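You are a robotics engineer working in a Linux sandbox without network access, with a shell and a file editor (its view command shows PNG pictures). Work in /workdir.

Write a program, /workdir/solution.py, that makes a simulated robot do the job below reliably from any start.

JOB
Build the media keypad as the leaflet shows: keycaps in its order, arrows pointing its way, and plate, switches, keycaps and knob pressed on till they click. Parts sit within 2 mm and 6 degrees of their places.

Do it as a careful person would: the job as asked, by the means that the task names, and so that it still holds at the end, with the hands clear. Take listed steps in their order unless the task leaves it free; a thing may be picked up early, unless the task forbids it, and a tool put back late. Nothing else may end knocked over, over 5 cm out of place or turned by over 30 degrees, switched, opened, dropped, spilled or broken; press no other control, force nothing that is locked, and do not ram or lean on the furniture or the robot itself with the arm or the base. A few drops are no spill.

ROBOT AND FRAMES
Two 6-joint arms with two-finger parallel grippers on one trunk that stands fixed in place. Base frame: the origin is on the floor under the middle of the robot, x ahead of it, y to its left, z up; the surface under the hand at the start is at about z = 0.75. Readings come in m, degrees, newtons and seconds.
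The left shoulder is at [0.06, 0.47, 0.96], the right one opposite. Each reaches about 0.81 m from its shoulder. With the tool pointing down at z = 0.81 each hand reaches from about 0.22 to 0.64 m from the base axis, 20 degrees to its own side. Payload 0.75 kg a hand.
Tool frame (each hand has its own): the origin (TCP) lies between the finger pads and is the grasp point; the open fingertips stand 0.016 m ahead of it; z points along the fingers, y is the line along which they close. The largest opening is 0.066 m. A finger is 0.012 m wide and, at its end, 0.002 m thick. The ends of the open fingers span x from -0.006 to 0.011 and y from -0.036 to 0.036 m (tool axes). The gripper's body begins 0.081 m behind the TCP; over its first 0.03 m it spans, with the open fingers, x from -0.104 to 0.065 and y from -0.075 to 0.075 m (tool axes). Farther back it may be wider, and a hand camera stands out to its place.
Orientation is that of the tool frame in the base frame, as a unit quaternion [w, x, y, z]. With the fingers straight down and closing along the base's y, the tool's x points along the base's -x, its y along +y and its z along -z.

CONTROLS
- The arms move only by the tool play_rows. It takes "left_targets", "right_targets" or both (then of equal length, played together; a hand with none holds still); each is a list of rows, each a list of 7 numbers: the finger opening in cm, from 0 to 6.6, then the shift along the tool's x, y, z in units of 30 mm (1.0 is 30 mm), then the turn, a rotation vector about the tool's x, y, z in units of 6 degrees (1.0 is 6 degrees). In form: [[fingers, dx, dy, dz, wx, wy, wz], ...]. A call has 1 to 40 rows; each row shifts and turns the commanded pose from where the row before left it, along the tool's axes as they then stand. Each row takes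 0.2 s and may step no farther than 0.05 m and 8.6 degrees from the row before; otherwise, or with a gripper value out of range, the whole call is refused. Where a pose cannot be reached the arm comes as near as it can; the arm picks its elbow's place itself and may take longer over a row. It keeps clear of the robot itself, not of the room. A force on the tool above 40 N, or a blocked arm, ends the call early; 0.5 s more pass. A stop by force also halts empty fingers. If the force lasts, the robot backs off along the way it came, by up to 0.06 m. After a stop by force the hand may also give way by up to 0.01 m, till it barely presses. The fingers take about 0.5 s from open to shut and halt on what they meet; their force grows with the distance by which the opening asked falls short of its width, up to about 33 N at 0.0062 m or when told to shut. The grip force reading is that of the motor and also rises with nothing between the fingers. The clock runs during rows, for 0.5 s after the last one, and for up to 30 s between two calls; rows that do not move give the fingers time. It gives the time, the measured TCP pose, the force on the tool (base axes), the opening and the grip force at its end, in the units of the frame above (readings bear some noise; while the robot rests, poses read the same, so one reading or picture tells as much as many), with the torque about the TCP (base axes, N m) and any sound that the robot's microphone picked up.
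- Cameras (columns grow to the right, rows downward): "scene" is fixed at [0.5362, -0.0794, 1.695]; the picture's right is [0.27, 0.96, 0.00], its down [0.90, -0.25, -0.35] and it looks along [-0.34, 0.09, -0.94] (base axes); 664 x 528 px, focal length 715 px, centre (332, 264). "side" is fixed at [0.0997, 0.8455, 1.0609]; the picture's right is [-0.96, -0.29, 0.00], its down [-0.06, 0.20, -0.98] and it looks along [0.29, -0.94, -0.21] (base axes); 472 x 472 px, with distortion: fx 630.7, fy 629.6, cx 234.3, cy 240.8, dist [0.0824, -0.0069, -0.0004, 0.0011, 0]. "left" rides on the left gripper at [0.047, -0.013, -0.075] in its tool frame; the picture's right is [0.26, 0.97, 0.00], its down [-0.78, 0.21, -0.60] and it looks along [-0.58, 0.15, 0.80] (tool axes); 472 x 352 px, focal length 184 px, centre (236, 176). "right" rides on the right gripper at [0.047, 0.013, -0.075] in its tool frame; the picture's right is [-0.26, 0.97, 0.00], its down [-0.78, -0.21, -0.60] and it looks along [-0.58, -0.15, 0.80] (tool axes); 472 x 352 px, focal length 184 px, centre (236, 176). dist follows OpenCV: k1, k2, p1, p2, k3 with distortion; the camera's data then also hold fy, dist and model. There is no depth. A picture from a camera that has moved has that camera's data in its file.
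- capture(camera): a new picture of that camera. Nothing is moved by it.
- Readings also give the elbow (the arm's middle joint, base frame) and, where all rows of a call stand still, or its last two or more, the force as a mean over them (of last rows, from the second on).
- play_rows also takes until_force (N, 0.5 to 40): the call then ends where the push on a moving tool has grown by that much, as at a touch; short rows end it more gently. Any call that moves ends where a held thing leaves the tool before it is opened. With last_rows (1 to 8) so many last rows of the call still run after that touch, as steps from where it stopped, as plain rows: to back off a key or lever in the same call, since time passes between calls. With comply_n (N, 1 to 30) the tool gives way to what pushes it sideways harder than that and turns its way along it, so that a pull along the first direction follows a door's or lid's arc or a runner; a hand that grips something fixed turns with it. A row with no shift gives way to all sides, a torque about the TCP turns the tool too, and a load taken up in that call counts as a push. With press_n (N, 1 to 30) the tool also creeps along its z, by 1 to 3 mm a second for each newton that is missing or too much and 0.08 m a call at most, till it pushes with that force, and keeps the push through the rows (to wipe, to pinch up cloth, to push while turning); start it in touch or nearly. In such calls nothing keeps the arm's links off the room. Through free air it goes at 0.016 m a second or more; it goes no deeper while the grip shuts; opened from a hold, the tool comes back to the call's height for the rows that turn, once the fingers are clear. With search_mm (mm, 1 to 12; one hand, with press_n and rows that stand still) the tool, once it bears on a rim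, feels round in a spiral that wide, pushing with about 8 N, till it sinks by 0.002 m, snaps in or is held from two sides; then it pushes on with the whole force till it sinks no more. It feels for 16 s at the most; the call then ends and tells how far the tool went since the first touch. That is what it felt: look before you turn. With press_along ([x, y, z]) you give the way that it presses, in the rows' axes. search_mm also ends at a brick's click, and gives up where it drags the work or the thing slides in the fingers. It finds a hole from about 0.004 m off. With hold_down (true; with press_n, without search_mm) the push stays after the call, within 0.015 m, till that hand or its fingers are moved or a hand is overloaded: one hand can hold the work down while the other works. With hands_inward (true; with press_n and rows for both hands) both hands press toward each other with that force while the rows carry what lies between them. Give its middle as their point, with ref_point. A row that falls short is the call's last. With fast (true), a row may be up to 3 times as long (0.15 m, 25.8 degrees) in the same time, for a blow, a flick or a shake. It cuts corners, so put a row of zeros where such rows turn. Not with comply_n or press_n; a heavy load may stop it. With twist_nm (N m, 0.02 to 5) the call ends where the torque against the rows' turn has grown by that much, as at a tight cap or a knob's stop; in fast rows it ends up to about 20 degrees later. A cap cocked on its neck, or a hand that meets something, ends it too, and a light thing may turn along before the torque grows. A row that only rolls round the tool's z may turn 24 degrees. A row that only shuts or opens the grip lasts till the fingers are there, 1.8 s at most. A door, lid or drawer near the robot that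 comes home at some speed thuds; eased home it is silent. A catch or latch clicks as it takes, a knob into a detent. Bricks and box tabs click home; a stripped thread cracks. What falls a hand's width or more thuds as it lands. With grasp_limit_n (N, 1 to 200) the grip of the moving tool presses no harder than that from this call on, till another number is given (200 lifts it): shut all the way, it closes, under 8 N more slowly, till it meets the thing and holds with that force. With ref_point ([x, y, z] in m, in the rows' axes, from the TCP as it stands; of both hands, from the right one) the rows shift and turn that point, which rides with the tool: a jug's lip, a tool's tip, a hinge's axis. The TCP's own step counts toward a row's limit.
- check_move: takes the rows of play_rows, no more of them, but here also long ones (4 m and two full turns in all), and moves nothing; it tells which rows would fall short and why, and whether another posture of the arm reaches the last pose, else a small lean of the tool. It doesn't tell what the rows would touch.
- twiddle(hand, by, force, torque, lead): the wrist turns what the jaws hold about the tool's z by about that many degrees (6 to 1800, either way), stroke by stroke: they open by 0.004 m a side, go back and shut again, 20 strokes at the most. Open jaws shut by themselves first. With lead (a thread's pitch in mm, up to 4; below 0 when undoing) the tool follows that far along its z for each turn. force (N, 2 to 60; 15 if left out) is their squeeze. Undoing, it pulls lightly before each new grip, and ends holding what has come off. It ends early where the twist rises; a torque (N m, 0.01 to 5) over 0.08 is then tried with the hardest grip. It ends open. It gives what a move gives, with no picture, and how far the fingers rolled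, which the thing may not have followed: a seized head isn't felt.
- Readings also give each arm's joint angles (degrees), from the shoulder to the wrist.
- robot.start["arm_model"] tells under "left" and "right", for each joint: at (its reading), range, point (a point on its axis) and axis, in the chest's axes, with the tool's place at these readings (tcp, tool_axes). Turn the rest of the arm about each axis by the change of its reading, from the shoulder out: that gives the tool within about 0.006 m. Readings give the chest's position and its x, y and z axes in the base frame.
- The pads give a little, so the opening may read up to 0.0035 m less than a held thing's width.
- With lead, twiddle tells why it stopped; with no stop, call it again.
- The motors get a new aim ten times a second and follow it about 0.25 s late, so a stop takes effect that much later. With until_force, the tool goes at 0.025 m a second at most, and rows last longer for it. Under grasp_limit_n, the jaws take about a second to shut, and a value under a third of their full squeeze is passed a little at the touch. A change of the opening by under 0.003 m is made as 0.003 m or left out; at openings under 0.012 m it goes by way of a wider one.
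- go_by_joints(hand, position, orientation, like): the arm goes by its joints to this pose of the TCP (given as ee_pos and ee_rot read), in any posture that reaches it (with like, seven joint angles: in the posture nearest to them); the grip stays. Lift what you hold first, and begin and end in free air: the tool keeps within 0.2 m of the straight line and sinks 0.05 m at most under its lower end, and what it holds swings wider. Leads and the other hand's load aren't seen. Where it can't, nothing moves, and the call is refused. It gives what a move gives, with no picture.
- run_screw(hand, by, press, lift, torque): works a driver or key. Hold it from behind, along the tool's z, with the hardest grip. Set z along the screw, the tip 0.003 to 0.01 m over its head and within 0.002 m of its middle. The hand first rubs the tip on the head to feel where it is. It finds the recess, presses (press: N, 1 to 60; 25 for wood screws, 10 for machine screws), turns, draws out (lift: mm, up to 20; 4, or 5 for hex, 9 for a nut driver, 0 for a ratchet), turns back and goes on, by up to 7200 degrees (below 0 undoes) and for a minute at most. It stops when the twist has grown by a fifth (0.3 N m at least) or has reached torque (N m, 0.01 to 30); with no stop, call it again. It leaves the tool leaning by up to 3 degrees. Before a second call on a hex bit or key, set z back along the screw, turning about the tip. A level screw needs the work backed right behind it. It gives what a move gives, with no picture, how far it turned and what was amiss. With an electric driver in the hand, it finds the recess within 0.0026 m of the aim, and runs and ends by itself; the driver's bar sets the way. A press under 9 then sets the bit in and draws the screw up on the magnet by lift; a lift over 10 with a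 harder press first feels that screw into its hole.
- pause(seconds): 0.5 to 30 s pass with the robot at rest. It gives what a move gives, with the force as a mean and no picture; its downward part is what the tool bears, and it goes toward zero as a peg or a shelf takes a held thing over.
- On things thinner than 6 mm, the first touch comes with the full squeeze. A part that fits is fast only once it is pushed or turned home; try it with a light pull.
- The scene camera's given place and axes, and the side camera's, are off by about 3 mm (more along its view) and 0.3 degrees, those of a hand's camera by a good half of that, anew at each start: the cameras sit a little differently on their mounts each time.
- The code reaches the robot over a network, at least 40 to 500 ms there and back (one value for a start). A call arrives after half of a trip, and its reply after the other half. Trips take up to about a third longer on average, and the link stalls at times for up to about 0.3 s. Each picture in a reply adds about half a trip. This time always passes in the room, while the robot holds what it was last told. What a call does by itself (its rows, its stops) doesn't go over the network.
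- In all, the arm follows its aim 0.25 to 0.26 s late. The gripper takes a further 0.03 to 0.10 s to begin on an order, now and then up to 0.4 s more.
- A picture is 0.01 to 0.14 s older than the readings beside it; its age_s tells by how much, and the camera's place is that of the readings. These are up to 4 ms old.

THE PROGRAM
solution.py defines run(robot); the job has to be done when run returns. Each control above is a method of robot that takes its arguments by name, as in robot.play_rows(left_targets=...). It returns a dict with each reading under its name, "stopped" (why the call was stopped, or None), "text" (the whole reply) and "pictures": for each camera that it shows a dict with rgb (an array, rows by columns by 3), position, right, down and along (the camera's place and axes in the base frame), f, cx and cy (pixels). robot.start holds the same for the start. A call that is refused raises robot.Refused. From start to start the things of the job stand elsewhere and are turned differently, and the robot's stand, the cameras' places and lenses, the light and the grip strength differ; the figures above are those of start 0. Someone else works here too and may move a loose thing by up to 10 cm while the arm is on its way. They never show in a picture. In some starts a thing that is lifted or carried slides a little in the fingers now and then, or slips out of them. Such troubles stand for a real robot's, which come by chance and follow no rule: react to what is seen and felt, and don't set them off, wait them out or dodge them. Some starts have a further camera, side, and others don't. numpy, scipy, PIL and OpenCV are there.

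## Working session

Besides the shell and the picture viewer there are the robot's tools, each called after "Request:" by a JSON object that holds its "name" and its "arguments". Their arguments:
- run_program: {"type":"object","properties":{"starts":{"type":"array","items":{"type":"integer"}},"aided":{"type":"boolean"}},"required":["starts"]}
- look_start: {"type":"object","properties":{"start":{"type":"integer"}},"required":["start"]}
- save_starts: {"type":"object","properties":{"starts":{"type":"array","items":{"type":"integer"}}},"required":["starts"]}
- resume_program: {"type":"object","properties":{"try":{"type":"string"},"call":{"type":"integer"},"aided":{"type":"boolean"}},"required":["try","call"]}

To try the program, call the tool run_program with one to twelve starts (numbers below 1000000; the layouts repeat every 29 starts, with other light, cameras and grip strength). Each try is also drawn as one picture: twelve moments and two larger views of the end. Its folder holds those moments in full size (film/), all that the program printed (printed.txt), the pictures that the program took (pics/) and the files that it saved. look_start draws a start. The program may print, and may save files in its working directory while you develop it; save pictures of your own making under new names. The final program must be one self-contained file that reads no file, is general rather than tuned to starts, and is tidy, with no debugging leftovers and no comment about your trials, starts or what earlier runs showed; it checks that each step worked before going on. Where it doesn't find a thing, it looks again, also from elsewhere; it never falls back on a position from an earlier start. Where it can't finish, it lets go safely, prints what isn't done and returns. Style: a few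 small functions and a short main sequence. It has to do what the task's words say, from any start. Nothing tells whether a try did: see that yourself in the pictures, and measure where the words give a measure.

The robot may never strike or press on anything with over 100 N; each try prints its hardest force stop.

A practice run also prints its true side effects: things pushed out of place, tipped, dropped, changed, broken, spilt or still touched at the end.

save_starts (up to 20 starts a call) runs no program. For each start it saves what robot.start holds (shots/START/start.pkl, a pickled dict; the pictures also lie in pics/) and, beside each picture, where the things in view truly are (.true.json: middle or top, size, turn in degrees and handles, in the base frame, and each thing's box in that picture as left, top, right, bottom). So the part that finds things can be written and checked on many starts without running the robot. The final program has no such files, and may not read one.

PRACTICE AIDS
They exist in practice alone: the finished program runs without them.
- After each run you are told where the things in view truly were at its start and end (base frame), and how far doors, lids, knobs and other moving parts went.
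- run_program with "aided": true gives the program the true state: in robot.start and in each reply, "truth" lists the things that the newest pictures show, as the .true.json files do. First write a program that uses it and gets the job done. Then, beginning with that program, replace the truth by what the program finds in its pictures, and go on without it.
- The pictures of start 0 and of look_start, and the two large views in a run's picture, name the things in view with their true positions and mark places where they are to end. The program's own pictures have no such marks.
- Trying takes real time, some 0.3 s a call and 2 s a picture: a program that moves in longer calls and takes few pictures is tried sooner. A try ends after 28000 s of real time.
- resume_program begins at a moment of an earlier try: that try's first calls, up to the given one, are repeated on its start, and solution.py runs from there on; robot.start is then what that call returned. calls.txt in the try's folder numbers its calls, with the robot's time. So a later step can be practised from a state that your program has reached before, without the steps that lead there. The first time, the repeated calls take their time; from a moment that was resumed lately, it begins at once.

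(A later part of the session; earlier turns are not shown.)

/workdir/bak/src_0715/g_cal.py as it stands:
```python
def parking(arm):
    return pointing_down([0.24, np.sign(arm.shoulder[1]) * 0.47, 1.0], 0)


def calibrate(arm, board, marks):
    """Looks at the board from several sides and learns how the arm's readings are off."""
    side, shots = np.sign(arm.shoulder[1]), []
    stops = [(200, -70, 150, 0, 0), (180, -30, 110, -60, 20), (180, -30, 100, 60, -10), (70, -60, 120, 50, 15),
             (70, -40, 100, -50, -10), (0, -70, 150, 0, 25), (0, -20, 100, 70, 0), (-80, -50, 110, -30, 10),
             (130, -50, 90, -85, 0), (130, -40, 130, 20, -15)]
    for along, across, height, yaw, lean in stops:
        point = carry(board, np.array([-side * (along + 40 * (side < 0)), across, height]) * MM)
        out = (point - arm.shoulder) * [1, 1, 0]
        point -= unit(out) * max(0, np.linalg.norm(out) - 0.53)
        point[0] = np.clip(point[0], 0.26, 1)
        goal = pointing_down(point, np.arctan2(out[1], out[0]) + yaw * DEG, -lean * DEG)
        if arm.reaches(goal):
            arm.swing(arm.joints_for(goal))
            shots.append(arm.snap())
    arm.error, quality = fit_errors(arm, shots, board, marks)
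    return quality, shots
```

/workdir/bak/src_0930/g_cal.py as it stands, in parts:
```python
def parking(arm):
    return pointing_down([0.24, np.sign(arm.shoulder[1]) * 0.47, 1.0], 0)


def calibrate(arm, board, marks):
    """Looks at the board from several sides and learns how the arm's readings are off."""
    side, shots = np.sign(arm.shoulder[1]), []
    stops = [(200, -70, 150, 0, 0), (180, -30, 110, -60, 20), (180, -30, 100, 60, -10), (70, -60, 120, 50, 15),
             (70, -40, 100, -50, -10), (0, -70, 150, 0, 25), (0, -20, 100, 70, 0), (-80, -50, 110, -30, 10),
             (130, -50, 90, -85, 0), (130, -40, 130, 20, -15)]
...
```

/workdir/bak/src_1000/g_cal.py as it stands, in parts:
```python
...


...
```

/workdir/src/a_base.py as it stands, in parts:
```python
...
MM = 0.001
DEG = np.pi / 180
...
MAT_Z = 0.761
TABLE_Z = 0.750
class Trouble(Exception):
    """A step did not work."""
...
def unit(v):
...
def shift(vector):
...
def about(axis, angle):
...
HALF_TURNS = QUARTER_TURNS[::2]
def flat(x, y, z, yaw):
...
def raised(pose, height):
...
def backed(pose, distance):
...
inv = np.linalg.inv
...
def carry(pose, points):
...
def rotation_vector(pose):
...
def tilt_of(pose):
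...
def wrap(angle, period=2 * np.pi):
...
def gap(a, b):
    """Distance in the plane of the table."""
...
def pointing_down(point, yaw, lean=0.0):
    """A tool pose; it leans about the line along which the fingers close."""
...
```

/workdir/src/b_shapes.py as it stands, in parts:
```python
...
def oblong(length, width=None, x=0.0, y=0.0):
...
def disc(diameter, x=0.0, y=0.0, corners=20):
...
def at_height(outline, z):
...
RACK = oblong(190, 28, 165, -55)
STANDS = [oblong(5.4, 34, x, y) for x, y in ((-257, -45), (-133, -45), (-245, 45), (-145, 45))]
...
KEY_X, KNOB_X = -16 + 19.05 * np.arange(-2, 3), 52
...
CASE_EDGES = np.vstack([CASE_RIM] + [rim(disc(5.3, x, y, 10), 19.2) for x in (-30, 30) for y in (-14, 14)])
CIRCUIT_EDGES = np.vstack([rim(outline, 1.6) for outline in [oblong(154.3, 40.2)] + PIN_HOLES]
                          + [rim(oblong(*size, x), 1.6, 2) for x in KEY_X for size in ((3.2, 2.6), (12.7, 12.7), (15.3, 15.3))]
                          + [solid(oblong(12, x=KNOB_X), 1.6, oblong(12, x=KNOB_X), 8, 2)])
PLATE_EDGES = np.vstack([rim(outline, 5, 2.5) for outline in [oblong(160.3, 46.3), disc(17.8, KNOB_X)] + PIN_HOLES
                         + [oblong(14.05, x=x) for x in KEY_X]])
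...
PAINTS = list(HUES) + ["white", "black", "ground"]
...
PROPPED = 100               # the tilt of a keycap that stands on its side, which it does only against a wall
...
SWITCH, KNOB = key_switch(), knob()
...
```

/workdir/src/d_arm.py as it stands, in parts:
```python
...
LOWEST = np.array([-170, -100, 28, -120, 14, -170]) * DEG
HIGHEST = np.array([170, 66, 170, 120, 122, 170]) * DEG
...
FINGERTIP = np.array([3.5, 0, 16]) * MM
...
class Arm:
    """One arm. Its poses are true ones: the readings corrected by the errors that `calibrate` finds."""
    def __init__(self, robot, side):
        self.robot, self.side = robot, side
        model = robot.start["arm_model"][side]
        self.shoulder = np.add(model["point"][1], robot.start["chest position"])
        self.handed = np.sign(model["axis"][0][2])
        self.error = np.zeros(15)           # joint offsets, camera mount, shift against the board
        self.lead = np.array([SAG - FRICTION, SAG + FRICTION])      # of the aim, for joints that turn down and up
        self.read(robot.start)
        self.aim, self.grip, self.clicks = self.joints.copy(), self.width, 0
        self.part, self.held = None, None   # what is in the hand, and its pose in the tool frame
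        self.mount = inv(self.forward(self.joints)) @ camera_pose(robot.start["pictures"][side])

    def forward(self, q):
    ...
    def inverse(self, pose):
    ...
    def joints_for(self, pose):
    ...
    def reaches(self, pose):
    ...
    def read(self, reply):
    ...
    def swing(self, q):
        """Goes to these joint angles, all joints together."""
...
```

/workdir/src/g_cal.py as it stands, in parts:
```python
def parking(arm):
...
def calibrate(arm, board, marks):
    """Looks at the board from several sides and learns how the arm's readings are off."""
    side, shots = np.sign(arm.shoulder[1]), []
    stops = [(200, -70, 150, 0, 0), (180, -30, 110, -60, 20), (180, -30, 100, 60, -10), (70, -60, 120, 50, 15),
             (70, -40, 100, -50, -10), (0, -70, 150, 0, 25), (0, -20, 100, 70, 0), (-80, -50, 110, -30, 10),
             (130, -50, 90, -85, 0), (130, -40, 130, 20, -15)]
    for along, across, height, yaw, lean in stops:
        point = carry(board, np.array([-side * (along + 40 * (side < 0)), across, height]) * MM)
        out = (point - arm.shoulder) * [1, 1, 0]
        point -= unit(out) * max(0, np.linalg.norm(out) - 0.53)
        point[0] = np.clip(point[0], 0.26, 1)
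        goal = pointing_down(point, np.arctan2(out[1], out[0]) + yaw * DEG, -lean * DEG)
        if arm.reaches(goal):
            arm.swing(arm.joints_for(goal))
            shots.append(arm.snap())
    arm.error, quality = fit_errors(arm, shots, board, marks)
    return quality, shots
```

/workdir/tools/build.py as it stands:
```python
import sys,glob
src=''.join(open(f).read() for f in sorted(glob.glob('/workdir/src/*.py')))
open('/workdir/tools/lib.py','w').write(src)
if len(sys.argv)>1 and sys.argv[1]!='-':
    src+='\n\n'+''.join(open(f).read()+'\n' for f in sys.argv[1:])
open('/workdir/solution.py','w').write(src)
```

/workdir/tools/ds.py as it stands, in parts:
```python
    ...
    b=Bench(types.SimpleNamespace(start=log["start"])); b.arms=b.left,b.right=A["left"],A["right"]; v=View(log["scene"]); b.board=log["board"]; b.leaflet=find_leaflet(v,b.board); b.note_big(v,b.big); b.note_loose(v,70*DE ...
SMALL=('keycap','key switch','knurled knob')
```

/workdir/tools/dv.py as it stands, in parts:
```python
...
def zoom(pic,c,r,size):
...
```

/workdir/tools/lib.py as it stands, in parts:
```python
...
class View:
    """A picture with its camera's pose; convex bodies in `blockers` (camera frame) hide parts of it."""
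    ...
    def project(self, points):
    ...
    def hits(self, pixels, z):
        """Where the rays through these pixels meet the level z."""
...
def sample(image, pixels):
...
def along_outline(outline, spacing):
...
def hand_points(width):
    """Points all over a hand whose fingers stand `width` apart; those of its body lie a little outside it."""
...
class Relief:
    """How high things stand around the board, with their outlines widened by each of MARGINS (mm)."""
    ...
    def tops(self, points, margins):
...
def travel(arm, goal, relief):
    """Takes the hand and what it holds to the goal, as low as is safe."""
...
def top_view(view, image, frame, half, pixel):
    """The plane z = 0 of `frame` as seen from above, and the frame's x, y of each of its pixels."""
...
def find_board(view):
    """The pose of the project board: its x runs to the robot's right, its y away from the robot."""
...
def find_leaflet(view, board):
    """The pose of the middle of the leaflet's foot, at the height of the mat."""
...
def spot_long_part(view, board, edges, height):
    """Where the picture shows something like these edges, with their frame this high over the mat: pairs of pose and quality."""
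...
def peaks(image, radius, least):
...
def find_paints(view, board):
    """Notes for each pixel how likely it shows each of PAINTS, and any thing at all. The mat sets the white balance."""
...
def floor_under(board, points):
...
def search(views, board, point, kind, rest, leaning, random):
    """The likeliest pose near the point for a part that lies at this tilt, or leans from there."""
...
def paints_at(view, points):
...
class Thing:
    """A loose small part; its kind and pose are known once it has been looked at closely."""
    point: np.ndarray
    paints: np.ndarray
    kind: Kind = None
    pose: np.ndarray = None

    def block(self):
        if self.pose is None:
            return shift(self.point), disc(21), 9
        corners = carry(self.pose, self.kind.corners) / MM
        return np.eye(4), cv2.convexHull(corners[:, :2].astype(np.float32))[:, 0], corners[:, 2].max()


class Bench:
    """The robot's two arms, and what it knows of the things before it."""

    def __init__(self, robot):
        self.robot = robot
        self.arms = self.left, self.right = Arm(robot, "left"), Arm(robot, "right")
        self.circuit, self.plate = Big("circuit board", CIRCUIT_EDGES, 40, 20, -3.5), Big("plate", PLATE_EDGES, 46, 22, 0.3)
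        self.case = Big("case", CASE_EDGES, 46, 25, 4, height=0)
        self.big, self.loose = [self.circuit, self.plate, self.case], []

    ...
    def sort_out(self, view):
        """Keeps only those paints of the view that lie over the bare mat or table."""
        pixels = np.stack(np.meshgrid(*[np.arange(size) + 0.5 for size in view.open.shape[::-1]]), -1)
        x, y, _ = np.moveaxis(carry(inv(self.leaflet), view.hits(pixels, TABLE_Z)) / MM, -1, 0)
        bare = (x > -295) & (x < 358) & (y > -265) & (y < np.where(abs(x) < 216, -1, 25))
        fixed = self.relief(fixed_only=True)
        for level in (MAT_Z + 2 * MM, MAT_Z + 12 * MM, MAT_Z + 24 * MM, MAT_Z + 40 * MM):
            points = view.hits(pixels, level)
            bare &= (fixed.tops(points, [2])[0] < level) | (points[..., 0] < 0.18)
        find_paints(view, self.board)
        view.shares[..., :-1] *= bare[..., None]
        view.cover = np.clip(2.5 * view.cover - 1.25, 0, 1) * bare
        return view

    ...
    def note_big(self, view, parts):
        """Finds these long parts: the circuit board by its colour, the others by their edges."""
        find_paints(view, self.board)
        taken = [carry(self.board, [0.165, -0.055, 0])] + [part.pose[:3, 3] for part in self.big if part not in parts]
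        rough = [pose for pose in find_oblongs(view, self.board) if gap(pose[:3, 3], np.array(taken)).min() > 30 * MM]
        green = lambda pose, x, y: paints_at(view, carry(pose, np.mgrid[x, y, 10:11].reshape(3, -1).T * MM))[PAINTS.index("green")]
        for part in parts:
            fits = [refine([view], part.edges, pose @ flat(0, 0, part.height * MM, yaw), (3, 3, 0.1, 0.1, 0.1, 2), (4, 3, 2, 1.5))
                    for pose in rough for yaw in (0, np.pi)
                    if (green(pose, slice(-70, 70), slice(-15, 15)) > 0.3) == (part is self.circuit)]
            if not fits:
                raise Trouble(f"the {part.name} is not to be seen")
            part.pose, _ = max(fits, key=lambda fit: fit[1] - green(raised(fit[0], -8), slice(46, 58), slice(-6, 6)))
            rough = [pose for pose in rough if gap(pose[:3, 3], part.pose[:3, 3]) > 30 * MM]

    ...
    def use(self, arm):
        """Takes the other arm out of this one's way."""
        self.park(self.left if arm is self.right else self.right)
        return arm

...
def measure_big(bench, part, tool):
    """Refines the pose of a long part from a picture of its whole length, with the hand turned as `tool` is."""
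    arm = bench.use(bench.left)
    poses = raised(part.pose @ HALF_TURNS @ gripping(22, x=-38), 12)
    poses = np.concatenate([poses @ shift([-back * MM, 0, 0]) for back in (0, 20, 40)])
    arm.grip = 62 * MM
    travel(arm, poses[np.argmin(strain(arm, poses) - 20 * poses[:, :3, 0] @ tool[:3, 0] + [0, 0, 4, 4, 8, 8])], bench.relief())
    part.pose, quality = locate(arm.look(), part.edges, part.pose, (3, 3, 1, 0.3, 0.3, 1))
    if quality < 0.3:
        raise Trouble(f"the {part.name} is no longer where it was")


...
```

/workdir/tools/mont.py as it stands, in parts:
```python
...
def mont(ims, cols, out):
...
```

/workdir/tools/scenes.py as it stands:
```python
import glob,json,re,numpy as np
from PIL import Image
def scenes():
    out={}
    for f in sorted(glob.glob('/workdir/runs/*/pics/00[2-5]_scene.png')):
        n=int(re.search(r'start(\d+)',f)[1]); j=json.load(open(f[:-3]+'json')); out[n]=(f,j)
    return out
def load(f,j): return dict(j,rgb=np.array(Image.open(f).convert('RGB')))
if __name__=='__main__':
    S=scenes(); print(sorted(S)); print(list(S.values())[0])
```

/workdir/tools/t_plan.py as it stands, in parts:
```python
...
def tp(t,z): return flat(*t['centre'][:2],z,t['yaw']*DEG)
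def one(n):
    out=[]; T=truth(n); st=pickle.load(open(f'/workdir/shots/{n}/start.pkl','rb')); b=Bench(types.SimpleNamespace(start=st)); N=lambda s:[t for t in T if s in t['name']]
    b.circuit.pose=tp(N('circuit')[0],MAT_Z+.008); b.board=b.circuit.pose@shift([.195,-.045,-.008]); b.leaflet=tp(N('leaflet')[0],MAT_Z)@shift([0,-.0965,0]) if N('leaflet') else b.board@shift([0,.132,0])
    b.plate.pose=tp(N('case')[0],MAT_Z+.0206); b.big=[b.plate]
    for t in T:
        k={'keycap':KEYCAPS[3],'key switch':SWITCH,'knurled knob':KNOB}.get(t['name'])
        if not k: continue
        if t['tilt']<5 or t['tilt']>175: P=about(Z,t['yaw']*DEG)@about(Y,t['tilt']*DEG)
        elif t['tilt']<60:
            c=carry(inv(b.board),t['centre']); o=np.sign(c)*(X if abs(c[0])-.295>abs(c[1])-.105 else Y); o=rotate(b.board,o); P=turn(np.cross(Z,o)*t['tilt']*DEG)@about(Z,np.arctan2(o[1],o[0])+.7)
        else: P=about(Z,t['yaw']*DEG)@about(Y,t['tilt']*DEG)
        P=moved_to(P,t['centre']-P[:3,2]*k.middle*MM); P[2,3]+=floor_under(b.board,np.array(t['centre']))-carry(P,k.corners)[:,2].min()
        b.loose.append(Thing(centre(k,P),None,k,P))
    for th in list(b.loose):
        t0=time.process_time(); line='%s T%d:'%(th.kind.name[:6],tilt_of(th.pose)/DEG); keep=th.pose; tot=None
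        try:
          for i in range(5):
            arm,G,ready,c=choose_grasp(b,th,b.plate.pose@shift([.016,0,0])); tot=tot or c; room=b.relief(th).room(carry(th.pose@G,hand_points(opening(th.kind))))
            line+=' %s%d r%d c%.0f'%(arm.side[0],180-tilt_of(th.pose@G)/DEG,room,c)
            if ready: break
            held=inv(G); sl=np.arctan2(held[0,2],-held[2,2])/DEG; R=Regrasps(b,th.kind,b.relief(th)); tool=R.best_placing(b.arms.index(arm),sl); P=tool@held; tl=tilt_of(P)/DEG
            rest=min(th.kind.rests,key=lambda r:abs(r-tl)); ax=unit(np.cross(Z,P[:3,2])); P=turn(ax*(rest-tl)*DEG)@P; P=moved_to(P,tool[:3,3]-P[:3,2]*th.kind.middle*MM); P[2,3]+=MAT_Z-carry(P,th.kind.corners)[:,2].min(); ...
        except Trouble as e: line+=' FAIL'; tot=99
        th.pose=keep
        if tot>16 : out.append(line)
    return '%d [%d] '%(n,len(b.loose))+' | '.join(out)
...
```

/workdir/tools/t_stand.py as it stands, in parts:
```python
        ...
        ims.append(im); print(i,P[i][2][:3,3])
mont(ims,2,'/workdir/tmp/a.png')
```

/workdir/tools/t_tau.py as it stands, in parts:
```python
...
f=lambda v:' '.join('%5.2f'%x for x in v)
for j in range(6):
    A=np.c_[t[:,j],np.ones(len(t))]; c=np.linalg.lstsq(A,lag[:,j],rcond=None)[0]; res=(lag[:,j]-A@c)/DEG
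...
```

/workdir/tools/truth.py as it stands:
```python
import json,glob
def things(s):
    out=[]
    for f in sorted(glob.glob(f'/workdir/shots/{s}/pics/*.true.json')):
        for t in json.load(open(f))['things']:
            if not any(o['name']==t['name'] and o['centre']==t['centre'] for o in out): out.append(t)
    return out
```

```bash
cd /workdir; cat > src/i_bench.py <<'EOF'
# ---------------------------------------------------------------- what lies where

@dataclass(eq=False)
class Big:
    """One of the long parts. Its frame lies in the middle of its underside."""
    name: str
    edges: np.ndarray
    blocks: list            # outlines and their heights
    width: float
    hold: float             # the height of the fingertips on it
    height: float           # at which it lies over the mat at first
    pose: np.ndarray = None
    home: np.ndarray = None
    lost: bool = False

    @property
    def corners(self):
        return at_height(along_outline(oblong(160, self.width), 8), 0)


@dataclass(eq=False)
class Thing:
    """A loose small part; its kind and pose are known once it has been looked at closely."""
    point: np.ndarray
    paints: np.ndarray
    kind: Kind = None
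    pose: np.ndarray = None

    def block(self):
        if self.pose is None:
            return shift(self.point), disc(21), 9
        corners = carry(self.pose, self.kind.corners) / MM
        return np.eye(4), cv2.convexHull(corners[:, :2].astype(np.float32))[:, 0], corners[:, 2].max()


class Bench:
    """The robot's two arms, and what it knows of the things before it."""

    def __init__(self, robot):
        self.robot = robot
        self.arms = self.left, self.right = Arm(robot, "left"), Arm(robot, "right")
        self.plate = Big("plate", PLATE_EDGES, [(oblong(160, 46), 5)], 46, 0.3, 8)
        self.circuit = Big("circuit board", CIRCUIT_EDGES, [(oblong(154, 40), 1.6), (disc(16, KNOB_X), 20)], 40, -3.5, 8)
        self.keypad = Big("case", CASE_EDGES, [(oblong(160, 46), 14), (oblong(66, 34), 19), (oblong(150, 4), 25)], 46, 4, 0)
        self.big, self.loose = [self.plate, self.circuit, self.keypad], []

    def relief(self, without=None, fixed_only=False):
        blocks = [(self.board, oblong(590, 210), 0), (self.board, RACK, 6.2),
                  (np.eye(4), oblong(396, 2000), 863),                          # the robot's stand
                  (self.leaflet, oblong(1200, 300, 0, 178), 25),                # tools beside the leaflet
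                  (self.leaflet, oblong(300, 300, -470, -60), 40)]              # the dish
        blocks += [(self.board, stand, 8) for stand in STANDS]
        blocks += [(part.pose, *block) for part in self.big if part is not without for block in part.blocks]
        blocks += [thing.block() for thing in self.loose if thing is not without and not fixed_only]
        return Relief(self.board, self.leaflet, blocks)

    def sort_out(self, view):
        """Keeps only those paints of the view that lie over the bare mat or table."""
        pixels = np.stack(np.meshgrid(*[np.arange(size) + 0.5 for size in view.open.shape[::-1]]), -1)
        x, y, _ = np.moveaxis(carry(inv(self.leaflet), view.hits(pixels, TABLE_Z)) / MM, -1, 0)
        bare = (x > -295) & (x < 358) & (y > -265) & (y < np.where(abs(x) < 216, -1, 25))
        fixed = self.relief(fixed_only=True)
        for level in MAT_Z + np.array([2, 6, 12, 18, 24, 31, 38]) * MM:
            points = view.hits(pixels, level)
            bare &= (fixed.tops(points, [2])[0] < level) | (points[..., 0] < 0.205)
        find_paints(view, self.board)
        view.shares[..., :-1] *= bare[..., None]
        view.cover = np.clip(2.5 * view.cover - 1.25, 0, 1) * bare
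        return view

    def note_loose(self, view, near=None, steepest=42 * DEG):
        """Brings the list of loose parts up to date with this view. Around `near` it adds none that may be mere glare."""
        steep = lambda point: unit(view.pose[:3, 3] - point)[2] > np.cos(steepest)
        patch = np.mgrid[-4:5:2, -4:5:2, 0:1].reshape(3, -1).T * MM
        self.sort_out(view)
        self.loose = [thing for thing in self.loose
                      if not (steep(thing.point) and paints_at(view, thing.point + patch)[-1] > 0.9)]
        frame = self.board @ shift([20 * MM, 0, 5 * MM])
        cover, grid = top_view(view, view.cover, frame, (0.36, 0.17), 1.5 * MM)
        cover = cv2.GaussianBlur(cover, (0, 0), 3)
        cover -= np.maximum(*[cv2.morphologyEx(cover, cv2.MORPH_OPEN, np.ones(line)) for line in ((1, 41), (41, 1))])
        for peak in sorted(peaks(cover, 4, 0.23), key=lambda peak: -cover[peak]):
            point = carry(frame, [*grid[peak], 0])
            paints = paints_at(view, point + patch)
            point = view.hits(view.project(point), floor_under(self.board, point) + 6 * MM)
            wanted = near is None or gap(point, near) < 50 * MM and paints[PAINTS.index("white")] < 0.8 * paints[:-1].sum()
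            if wanted and steep(point) and all(gap(point, thing.point) > 13 * MM for thing in self.loose):
                self.loose.append(Thing(point, paints))
        return view

    def note_big(self, view, part):
        """Finds a long part in a picture of the scene camera."""
        find_paints(view, self.board)
        others = [other.pose for other in self.big if other not in (part, self.keypad) and other.pose is not None]
        inside = at_height(along_outline(oblong(150, 36), 5), np.median(part.edges[:, 2]) / MM)
        fits = [(quality + 0.3 * sample(view.cover, view.project(carry(pose, inside))).mean(), pose)
                for pose, quality in spot_long_part(view, self.board, part.edges, part.height)
                if all(gap(pose[:3, 3], other[:3, 3]) > 40 * MM for other in others)]
        if not fits:
            raise Trouble(f"the {part.name} is not to be seen")
        _, part.pose = max(fits, key=lambda fit: fit[0])

    def scene(self):
        return View(self.robot.capture(camera="scene")["pictures"]["scene"])

    def park(self, *arms):
        for arm in arms:
            if gap(arm.pose[:3, 3], parking(arm)[:3, 3]) > 50 * MM:
                travel(arm, parking(arm), self.relief())

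    def use(self, arm):
        """Takes the other arm out of this one's way."""
        self.park(self.left if arm is self.right else self.right)
        return arm

    def survey(self):
        self.park(*self.arms)
        self.loose = []
        self.note_loose(self.scene(), steepest=70 * DEG)

    def get_ready(self):
        """Finds the board and the things on it, and calibrates both arms against them."""
        for arm in self.arms:
            arm.swing(arm.joints_for(parking(arm)))
        view = self.scene()
        self.board, quality = find_board(view)
        if quality < 0.25:
            raise Trouble("the project board is not to be seen")
        self.leaflet = find_leaflet(view, self.board)
        for part in self.big:
            self.note_big(view, part)
            part.home = part.pose
        self.note_loose(view, steepest=70 * DEG)
        for arm in (self.right, self.left):
            calibrate(self.use(arm), self.board, [(part.edges, part.pose) for part in self.big])


EOF
python3 - <<'EOF'
def sub(path, old, new, count=1):
    s=open(path).read(); assert old in s, (path, old[:60]); open(path,'w').write(s.replace(old,new,count))
sub('src/g_cal.py','''    return quality, shots
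''','''    if quality < 0.3:
        raise Trouble(f"the {arm.side} hand's camera does not show the board as expected")
''')
sub('src/g_cal.py','''    side, shots = np.sign(arm.shoulder[1]), []
''','''    side, shots, arm.error = np.sign(arm.shoulder[1]), [], 0 * arm.error
''')
EOF
cat > src/j_plan.py <<'EOF'
# ---------------------------------------------------------------- choosing grasps

APPROACH = 30               # mm along the fingers
REGRASP = 10                # the cost of setting a part down and taking it anew
YAWS, LEANS, SLANTS = np.arange(0, 360, 30), np.arange(-50, 51, 5), np.arange(0, 360, 5)


def gripping(height, slant=0.0, depth=0.0, x=0.0):
    """The tool's pose in a part's frame, its tips `depth` past the point at this height."""
    return pointing_down(np.array([x, 0, height]) * MM, 0, slant) @ shift(depth * MM * Z - FINGERTIP)


def opening(kind):
    return (kind.width + 8) * MM


def strain(arm, poses):
    """How awkward these poses are for the arm; infinite where it cannot come and go."""
    q = np.array([arm.joints_for(each) for each in (poses, backed(poses, APPROACH), raised(poses, 25))])
    slack = np.minimum(q - LOWEST, HIGHEST - q).min(0) / DEG
    cost = np.exp(-slack.clip(0) / [2, 2, 11, 10, 5, 4]) @ [4, 4, 16, 4, 4, 4] + 8 * (1 + poses[..., 2, 2])
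    return np.where((slack > 0).all(-1) & (poses[..., 2, 2] < -0.5), cost, np.inf)


def effort(arm, poses, relief, width):
    """The strain of these poses, plus a cost for how near the hand comes to other things."""
    cost = strain(arm, poses)
    room = relief.room(carry(poses[cost < np.inf], hand_points(width)))
    cost[cost < np.inf] += np.where(room < -2, np.inf, 16 * np.exp(-room / 2))
    return cost


def free_spots(bench, relief):
    """Clear places on the mat, spread out from where both hands reach."""
    points = carry(bench.board, at_height(np.mgrid[-270:271:6, -78:79:6].reshape(2, -1).T, 0))
    room = relief.room(points[:, None] + at_height(np.vstack([disc(26, corners=16), disc(12, corners=6)]), 1))
    order = np.argsort(abs(points[:, 1]) + abs(points[:, 0] - 0.33) / 2 - room * 0.01)
    spots = []
    for point in points[order][room[order] >= 5]:
        if all(gap(point, spot) > 25 * MM for spot in spots):
            spots.append(point)
    return shift(spots[:30])


def wall_spots(bench, relief):
    """Clear places for a keycap on its side beside the rack and the stands, with x toward the wall."""
    spots = []
    for outline in [RACK] + STANDS:
        for a, b in zip(outline, np.roll(outline, -1, 0)):
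            count, inward = int(np.linalg.norm(b - a) / 26), np.arctan2(*(b - a)[::-1]) + np.pi / 2
            spots += [flat(*(a + (b - a) * (i + 0.5) / count) * MM, 8.5 * MM, inward) for i in range(count)]
    spots = bench.board @ np.array(spots) @ shift(-4.5 * MM * X)
    return spots[relief.room(carry(spots, at_height(np.mgrid[-16:1:4, -12:13:4].reshape(2, -1).T, -7))) >= 2]


class Regrasps:
    """The cheapest ways of getting a held part upright into the left hand by setting it down and taking it anew.

    A grasp's slant is the angle between the fingers and the part's own down, about the line along which they close.
    """

    def __init__(self, bench, kind, relief):
        free = free_spots(bench, relief)
        self.spots = np.concatenate([free, wall_spots(bench, relief)]) if PROPPED in kind.rests else free
        poses = self.spots[:, None, None] @ about(Z, YAWS * DEG)[:, None] @ gripping(4.5, LEANS * DEG)
        self.efforts = np.array([effort(arm, poses, relief, opening(kind)) for arm in bench.arms])     # arm, spot, yaw, lean
        straight = np.max([np.roll(self.efforts[0, :, :, len(LEANS) // 2], 3 * i, 1) for i in range(4)], 0)
        at_wall = (np.arange(len(self.spots)) >= len(free))[:, None]
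        self.holding = np.full((2, len(SLANTS)), np.inf)                                              # arm, slant
        for _ in range(5):
            self.letting_go = np.full((len(SLANTS), *straight.shape), np.inf)                          # tilt, spot, yaw
            for rest in kind.rests:
                taking = [(self.efforts + self.holding[:, None, None, np.round((LEANS - tilt) / 5).astype(int) % 72]).min((0, 3))
                          for tilt in (rest, -rest)]
                lying_so = np.minimum(taking[0], np.roll(taking[1], 6, 1))
                if rest in (0, 180):
                    lying_so = np.minimum(lying_so, np.roll(lying_so, 3, 1))
                if rest == 0:
                    lying_so = np.minimum(lying_so, straight)
                lying_so = np.where(at_wall & (YAWS == 0) if rest == PROPPED else ~at_wall, lying_so, np.inf)
                for tilt, cost in ((rest, lying_so), (-rest, np.roll(lying_so, 6, 1))):
                    topple = (wrap(SLANTS - tilt, 360) / (8 if rest else 17)) ** 4
                    self.letting_go = np.minimum(self.letting_go, REGRASP + cost + topple[:, None, None])
            self.holding = np.array([[self.placings(hand, slant).min() for slant in SLANTS] for hand in (0, 1)])

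    def placings(self, hand, slant):
        """The whole cost by spot, yaw and lean at which this hand may set the part down."""
        return self.efforts[hand] + np.moveaxis(self.letting_go[np.round((LEANS - slant) / 5).astype(int) % 72], 0, -1)

    def best_placing(self, hand, slant):
        costs = self.placings(hand, slant)
        spot, yaw, lean = np.unravel_index(np.argmin(costs), costs.shape)
        return self.spots[spot] @ pointing_down(0 * Z, YAWS[yaw] * DEG, LEANS[lean] * DEG)


def choose_grasp(bench, thing, seat, reluctance):
    """The cost, arm and grasp with which best to take the part; `reluctance` adds to the cost of regrasping it."""
    kind, relief = thing.kind, bench.relief(without=thing)
    turns = about(Z, np.linspace(0, 2 * np.pi, max(4, kind.turns), endpoint=False))
    fitting = strain(bench.left, seat @ HALF_TURNS @ gripping(kind.hold)).clip(0, 999)
    grasps = turns @ gripping(kind.hold)
    costs = effort(bench.left, thing.pose @ grasps, relief, opening(kind))
    costs += [fitting[0], np.inf, fitting[1], np.inf] if kind.turns == 1 else fitting.min()
    options = [(costs - fitting.min(), bench.left, grasps)]
    if options[0][0].min() > REGRASP + reluctance:
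        for arm, onward in zip(bench.arms, Regrasps(bench, kind, relief).holding):
            for x in (0,) if kind is KNOB else (0, -4, 4):
                grasps = turns[:, None] @ gripping(kind.middle, SLANTS * DEG, kind.middle - 4.5, x)
                costs = effort(arm, thing.pose @ grasps, relief, opening(kind)) + onward + abs(x) + reluctance
                options.append((costs.ravel(), arm, grasps.reshape(-1, 4, 4)))
    costs, arm, grasps = min(options, key=lambda option: option[0].min())
    return costs.min(), arm, grasps[np.argmin(costs)]


def suiting_seat(bench, seat):
    """The seat, turned so that the part in the left hand goes in as it is held; None if it has to be taken anew."""
    arm, kind = bench.left, bench.left.part
    seats = seat @ about(Z, np.arange(kind.turns) * 2 * np.pi / kind.turns)
    tools = seats @ inv(arm.held)
    cost = strain(arm, bench.keypad.pose @ tools) + 50 * abs(tools[:, 0, 1])
    cost[(abs(tools[:, 1, 1]) < 0.95) | (tools[:, 2, 2] > -0.95)] = np.inf
    high_enough = carry(inv(arm.held), FINGERTIP)[2] / MM > kind.hold - 2.5
    return seats[np.argmin(cost)] if high_enough and cost.min() < np.inf else None


EOF
python3 tools/build.py; cd tools; python3 - <<'EOF'
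s=open('t_plan.py').read()
s=s.replace("b.plate.pose=tp(N('case')[0],MAT_Z+.0206); b.big=[b.plate]","b.keypad.pose=tp(N('case')[0],MAT_Z); b.big=[b.keypad]; b.keypad.blocks=[(oblong(160,46),25.6),(oblong(96,18,-16),40),(disc(16,52),39)]")
s=s.replace("arm,G,ready,c=choose_grasp(b,th,b.plate.pose@shift([.016,0,0]));","c,arm,G=choose_grasp(b,th,b.keypad.pose@shift([.016,0,.025]),3*i)\n            if c==np.inf: raise Trouble()\n            b.left.part,b.left.held=th.kind,inv(G); ready=arm is b.left and suiting_seat(b,shift([.016,0,.025])) is not None; b.left.part=None;")
s=s.replace("range(5)","range(6)").replace("if tot>16","if tot>45 or i>2")
s=s.replace("line='%s T%d:'%(th.kind.name[:6],tilt_of(th.pose)/DEG)","line='%s %s T%d:'%(th.kind.name[:6],(carry(inv(b.board),th.point)[:2]/MM).round(),tilt_of(th.pose)/DEG)")
open('t_plan.py','w').write(s)
EOF
time python3 t_plan.py
```

```text
0 [11] switch [ 99. 122.] T104: FAIL | white  [ 104. -111.] T45: FAIL
1 [11] switch [ 144. -126.] T104: FAIL | switch [ 192. -135.] T146: FAIL
2 [11] 
3 [11] 
4 [11] 
5 [11] 
6 [11] 
7 [11] 
8 [11] 
9 [11] 
10 [11] switch [ -93. -135.] T147: FAIL
11 [11] switch [308. -60.] T73: r17 r-2 c61 >40 T15 l0 r12 c0
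12 [11] knob [ 192. -125.] T89: r17 r-2 c69 >9 T90 l44 r12 c18 >34 T9 l0 r12 c0
13 [11] 
14 [11] switch [138. 119.] T104: FAIL | switch [ 200. -120.] T73: FAIL
15 [11] switch [ 29. 124.] T104: l20 r-2 c75 >19 T105 l39 r12 c19 >50 T15 l0 r12 c0
16 [11] 
17 [11] knob [177. 122.] T89: FAIL
18 [11] white  [322.  56.] T180: r4 r12 c40 >4 T179 l39 r12 c32 >34 T105 l45 r12 c25 >39 T14 l0 r12 c0
19 [11] switch [236. -58.] T0: FAIL
20 [11] 
21 [11] 
22 [11] 
23 [11] 
24 [11] 
25 [11] 
26 [11] white  [242. 133.] T180: FAIL
27 [11] 
28 [11] 
real	2m37.549s
user	4m38.922s
sys	0m30.034s
```

```bash
cd /workdir/tools; cat > t_fail.py <<'EOF'
from dv import *
from truth import things
from scenes import *
S=scenes(); ims=[]
for n,x,y in ((0,99,122),(0,104,-111),(1,144,-126),(1,192,-135),(10,-93,-135),(11,308,-60),(12,192,-125),(14,138,119),(14,200,-120),(15,29,124),(17,177,122),(19,236,-58),(26,242,133),(18,322,56)):
    T=things(n); c=[t for t in T if 'circuit' in t['name']][0]; B=flat(*c['centre'][:2],MAT_Z+.008,c['yaw']*DEG)@shift([.195,-.045,-.008])
    t=min([t for t in T if t['name'] in ('keycap','key switch','knurled knob')],key=lambda t:gap(carry(inv(B),t['centre']),np.array([x,y])*MM)); print(n,t['name'],t['centre'],t['tilt'],t['yaw'],(B[:2,3]/MM).round())
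    k=[m for m in S if m%29==n]; pic=load(*S[k[0]]) if k else pickle.load(open(f'/workdir/shots/{n}/start.pkl','rb'))['pictures']['scene']
    im,f=zoom(pic['rgb'],View(pic).project(np.array(t['centre'])),36,216); cv2.putText(im,f'{n}',(3,14),0,.5,(255,0,255),1); ims.append(im)
mont(ims,5,'/workdir/tmp/a.png')
EOF
python3 t_fail.py
```

```text
0 key switch [0.462, -0.039, 0.757] 104 90.0 [340.  60.]
0 keycap [0.229, -0.044, 0.762] 46 -109.0 [340.  60.]
1 key switch [0.221, -0.102, 0.757] 104 -63.0 [344.  44.]
1 key switch [0.213, -0.15, 0.757] 146 74.0 [344.  44.]
10 key switch [0.205, 0.303, 0.757] 147 154.0 [340. 210.]
11 key switch [0.28, -0.198, 0.758] 73 12.0 [340. 110.]
12 knurled knob [0.265, -0.082, 0.76] 90 73.0 [390. 110.]
14 key switch [0.459, 0.072, 0.757] 104 -99.0 [340. 210.]
14 key switch [0.22, 0.01, 0.758] 73 115.0 [340. 210.]
15 key switch [0.514, 0.181, 0.757] 104 57.0 [390. 210.]
17 knurled knob [0.506, -0.111, 0.76] 90 -88.0 [381.  64.]
19 key switch [0.332, -0.081, 0.77] 0 -90.0 [390. 155.]
26 keycap [0.623, -0.032, 0.754] 180 95.0 [490. 210.]
18 keycap [0.396, -0.162, 0.754] 180 -34.0 [340. 160.]
```

View /workdir/tmp/a.png

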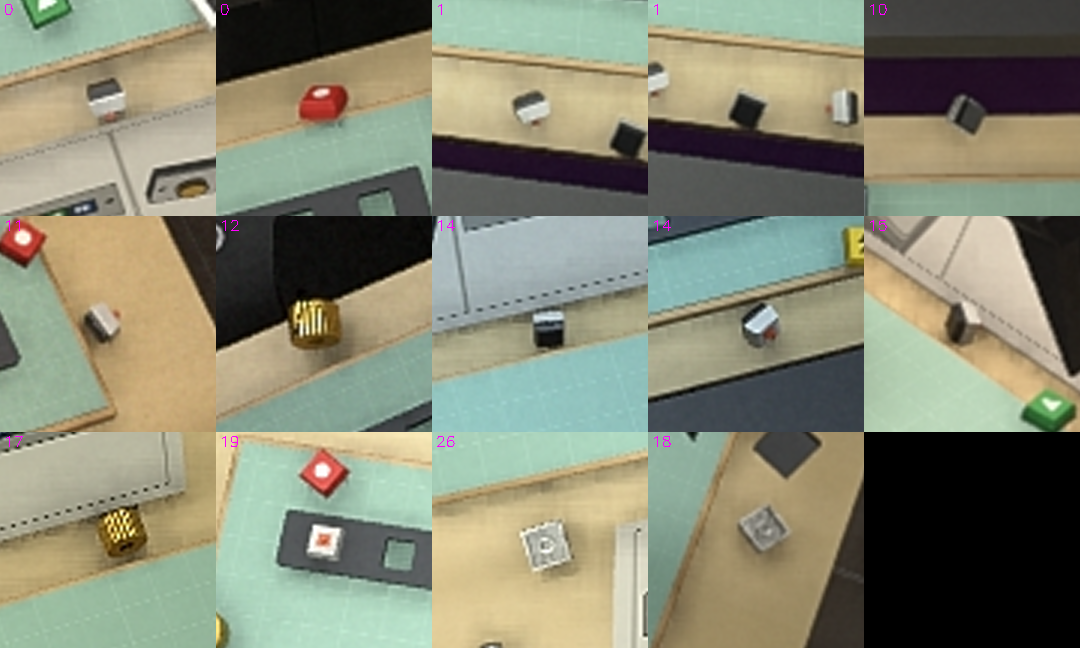

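```bash
cd /workdir; cat > exp/e18.py <<'EOF'
import pickle,re
def run(robot):
    log = []
    for side, y in (('right', -0.1), ('left', 0.3)):
        arm = Arm(robot, side); arm.swing(arm.inverse(pointing_down([0.36, y, 0.9], 0)))
        for yaw in range(-150, 181, 30):
            for lean in (-40, -20, 0, 20, 40):
                G = [shift([x, y, 0.75]) @ about(Z, yaw * DEG) @ gripping(4.5, lean * DEG) for x in np.arange(0.37, 0.18, -0.005)]
                if not arm.reaches(G[0]): continue
                poses = np.array([arm.forward(arm.aim)] + G); steps = inv(poses[:-1]) @ poses[1:]
                rows = np.c_[np.full(len(steps), 2.6), steps[:, :3, 3] / 0.03, rotation_vector(steps) / (6 * DEG)]
                try: r = robot.check_move(**{side + '_targets': rows.tolist()}); t = r['text']
                except robot.Refused as e: t = 'REFUSED ' + str(e)
                log.append((side, yaw, lean, np.array(G), t, arm.reaches(np.array(G))))
    pickle.dump(log, open('log.pkl', 'wb'))
EOF
python3 tools/build.py exp/e18.py
```

```text
(no output)
```

Request:
{"name": "run_program", "arguments": {"starts": [1], "aided": true}}

```text
start 1: the program ran to its end; ended at 9 s after 102 calls; force stops 0; side effects: none; picture: runs/039_start1/film.png
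truly, at the start (base frame, m): keypad case middle [0.3, 0.072, 0.774], turned -148.0 degrees; keypad circuit board middle [0.386, 0.24, 0.779], turned -89.0 degrees; switch plate middle [0.296, 0.238, 0.771], turned -89.0 degrees; key switch middle [0.407, 0.004, 0.768], turned 7.0 degrees; key switch middle [0.221, -0.102, 0.757], turned -63.0 degrees; key switch middle [0.213, -0.15, 0.757], turned 74.0 degrees; key switch middle [0.338, -0.176, 0.768], turned -44.0 degrees; key switch middle [0.219, -0.195, 0.757], turned 7.0 degrees; keycap middle [0.372, -0.232, 0.765], turned -52.0 degrees; keycap middle [0.28, -0.238, 0.765], turned 123.0 degrees; keycap middle [0.363, -0.08, 0.765], turned 19.0 degrees; keycap middle [0.386, -0.176, 0.765], turned 87.0 degrees; keycap middle [0.43, -0.065, 0.765], turned -160.0 degrees; knurled knob middle [0.36, -0.023, 0.769], turned 42.0 degrees; project board middle [0.345, 0.044, 0.759], turned -89.0 degrees; leaflet middle [0.568, 0.06, 0.883], turned -90.0 degrees
truly, at the end (base frame, m): keypad case middle [0.3, 0.072, 0.774], turned -148.0 degrees; keypad circuit board middle [0.386, 0.24, 0.779], turned -89.0 degrees; switch plate middle [0.296, 0.238, 0.771], turned -89.0 degrees; key switch middle [0.407, 0.004, 0.768], turned 7.0 degrees; key switch middle [0.221, -0.102, 0.757], turned -63.0 degrees; key switch middle [0.213, -0.15, 0.757], turned 74.0 degrees; key switch middle [0.338, -0.176, 0.768], turned -44.0 degrees; key switch middle [0.219, -0.195, 0.757], turned 7.0 degrees; keycap middle [0.372, -0.232, 0.765], turned -52.0 degrees; keycap middle [0.28, -0.238, 0.765], turned 123.0 degrees; keycap middle [0.363, -0.08, 0.765], turned 19.0 degrees; keycap middle [0.386, -0.176, 0.765], turned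 87.0 degrees; keycap middle [0.43, -0.065, 0.765], turned -160.0 degrees; knurled knob middle [0.36, -0.023, 0.769], turned 42.0 degrees; project board middle [0.345, 0.044, 0.759], turned -89.0 degrees; steel parts dish middle [0.381, 0.459, 0.771], turned 7.0 degrees
```

```bash
cd /workdir; python3 -c "
import pickle
L=pickle.load(open('runs/039_start1/log.pkl','rb')); print(len(L))
for l in L[20:23]+L[70:72]: print(l[:3],l[4][:500])"
```

```text
100
('right', 0, -40) right hand would fall short: row 19, 20, 21, 22, 23, 24, 25, 26, 27, 28, 29, 30, 31, 32, 33, 34, 35, 36, 37, 38 (row 19: the arm would meet the robot's body; short by 0.007 m and 0.0 degrees; no clear posture reaches the last pose from here)
('right', 0, -20) right hand would fall short: row 22, 23, 24, 25, 26, 27, 28, 29, 30, 31, 32, 33, 34, 35, 36, 37, 38 (row 22: the arm would meet the robot's body; short by 0.004 m and 0.0 degrees; no clear posture reaches the last pose from here)
('right', 0, 0) right hand would fall short: row 36, 37, 38 (row 36: the arm would meet the robot's body; short by 0.007 m and 0.0 degrees; no clear posture reaches the last pose from here)
('left', -30, 20) left hand would fall short: row 34, 35, 36, 37, 38 (row 34: the arm would meet the robot's body; short by 0.004 m and 0.0 degrees; no clear posture reaches the last pose from here)
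('left', -30, 40) left hand would fall short: row 37, 38 (row 37: the arm would meet the robot's body; short by 0.005 m and 0.0 degrees; no clear posture reaches the last pose from here)
```

```bash
cd /workdir/tools; cat > t_body.py <<'EOF'
from dv import *
import re
L=pickle.load(open('/workdir/runs/039_start1/log.pkl','rb')); H=hand_points(.026)
def lim(G,bx,bz):
    P=carry(G,H); hit=((P[...,0]<bx)&(P[...,2]<bz)).any(1); return 370-5*(np.argmax(hit) if hit.any() else 38)
tab={}
for side,yaw,lean,G,t,ok in L:
    m=re.search(r'\(row (\d+): ([^;]*)',t); real=370-5*(int(m[1])-2) if m else 180
    mine=370-5*(np.argmin(ok) if not ok.all() else 38)
    tab.setdefault((side,yaw),[]).append('%3d: %d%s (%d %d)%s'%(lean,real,'b' if m and 'body' in m[2] else 'j' if m else ' ',lim(G,.173,.838),lim(G,.198,.863),' r%d'%mine if mine>real else ''))
for k,v in tab.items(): print(k[0][0],'%4d'%k[1],' | '.join(v))
EOF
python3 t_body.py
```

```text
r -150 -20: 375j (195 235) |   0: 375j (215 310) |  20: 375j (310 350) |  40: 375j (350 370)
r -120   0: 295j (220 280) r365 |  20: 265j (270 305) r305
r  -90 -20: 250b (250 275) |   0: 240b (215 275) |  20: 255b (250 275) |  40: 255b (250 275)
r  -60 -40: 280b (285 310) | -20: 260b (265 295) |   0: 240b (225 275) |  20: 230b (215 260) |  40: 215b (215 245)
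r  -30 -40: 285b (295 320) | -20: 250b (270 295) |   0: 225b (240 265) |  20: 210b (200 240) |  40: 195b (180 205)
r    0 -40: 285b (300 325) | -20: 270b (270 295) |   0: 200b (235 260) |  20: 180  (180 230)
r   30 -40: 285b (295 320) | -20: 265b (270 295) |   0: 225b (240 265) |  20: 210b (200 240)
r   60 -20: 260b (265 295) |   0: 240b (225 275) |  20: 230b (215 260)
r   90 -40: 255b (250 275) | -20: 250b (250 275) |   0: 240b (215 275) |  20: 255b (250 275)
r  120 -40: 220b (215 245) | -20: 230b (210 265) |   0: 245b (220 280) |  20: 270b (270 305) |  40: 285b (295 320)
r  150 -40: 195b (180 205) | -20: 215b (195 235) |   0: 230b (215 310) |  20: 315b (310 350) |  40: 340b (350 370)
r  180 -20: 180  (180 200) |   0: 210b (195 305) |  20: 375j (310 355) |  40: 375j (355 370)
l -150 -40: 195b (180 205) | -20: 215b (195 235) |   0: 230b (215 310) |  20: 315b (310 350) |  40: 340b (350 370)
l -120 -40: 220b (215 245) | -20: 230b (210 265) |   0: 245b (220 280) |  20: 270b (270 305) |  40: 285b (295 320)
l  -90 -40: 255b (250 275) | -20: 250b (250 275) |   0: 240b (215 275) |  20: 255b (250 275) |  40: 255b (250 275)
l  -60 -40: 290j (285 310) r350 | -20: 260b (265 295) r335 |   0: 240b (225 275) |  20: 230b (215 260) |  40: 215b (215 245)
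l  -30   0: 225b (240 265) |  20: 210b (200 240) |  40: 195b (180 205)
l    0 -20: 270b (270 295) |   0: 200b (235 260) |  20: 180  (180 230) |  40: 180  (180 200)
l   30 -40: 285b (295 320) | -20: 250b (270 295) |   0: 225b (240 265) |  20: 210b (200 240) |  40: 195b (180 205)
l   60 -40: 280b (285 310) | -20: 260b (265 295) |   0: 240b (225 275) |  20: 230b (215 260) |  40: 215b (215 245)
l   90 -40: 255b (250 275) | -20: 250b (250 275) |   0: 240b (215 275) |  20: 255b (250 275) |  40: 255b (250 275)
l  120 -40: 220b (215 245) r290 | -20: 230b (210 265) r255 |   0: 245b (220 280) |  20: 265b (270 305) r340 |  40: 285b (295 320) r355
l  180 -40: 180  (180 200) | -20: 180  (180 200) |   0: 375j (195 305) |  20: 375j (310 355)
```

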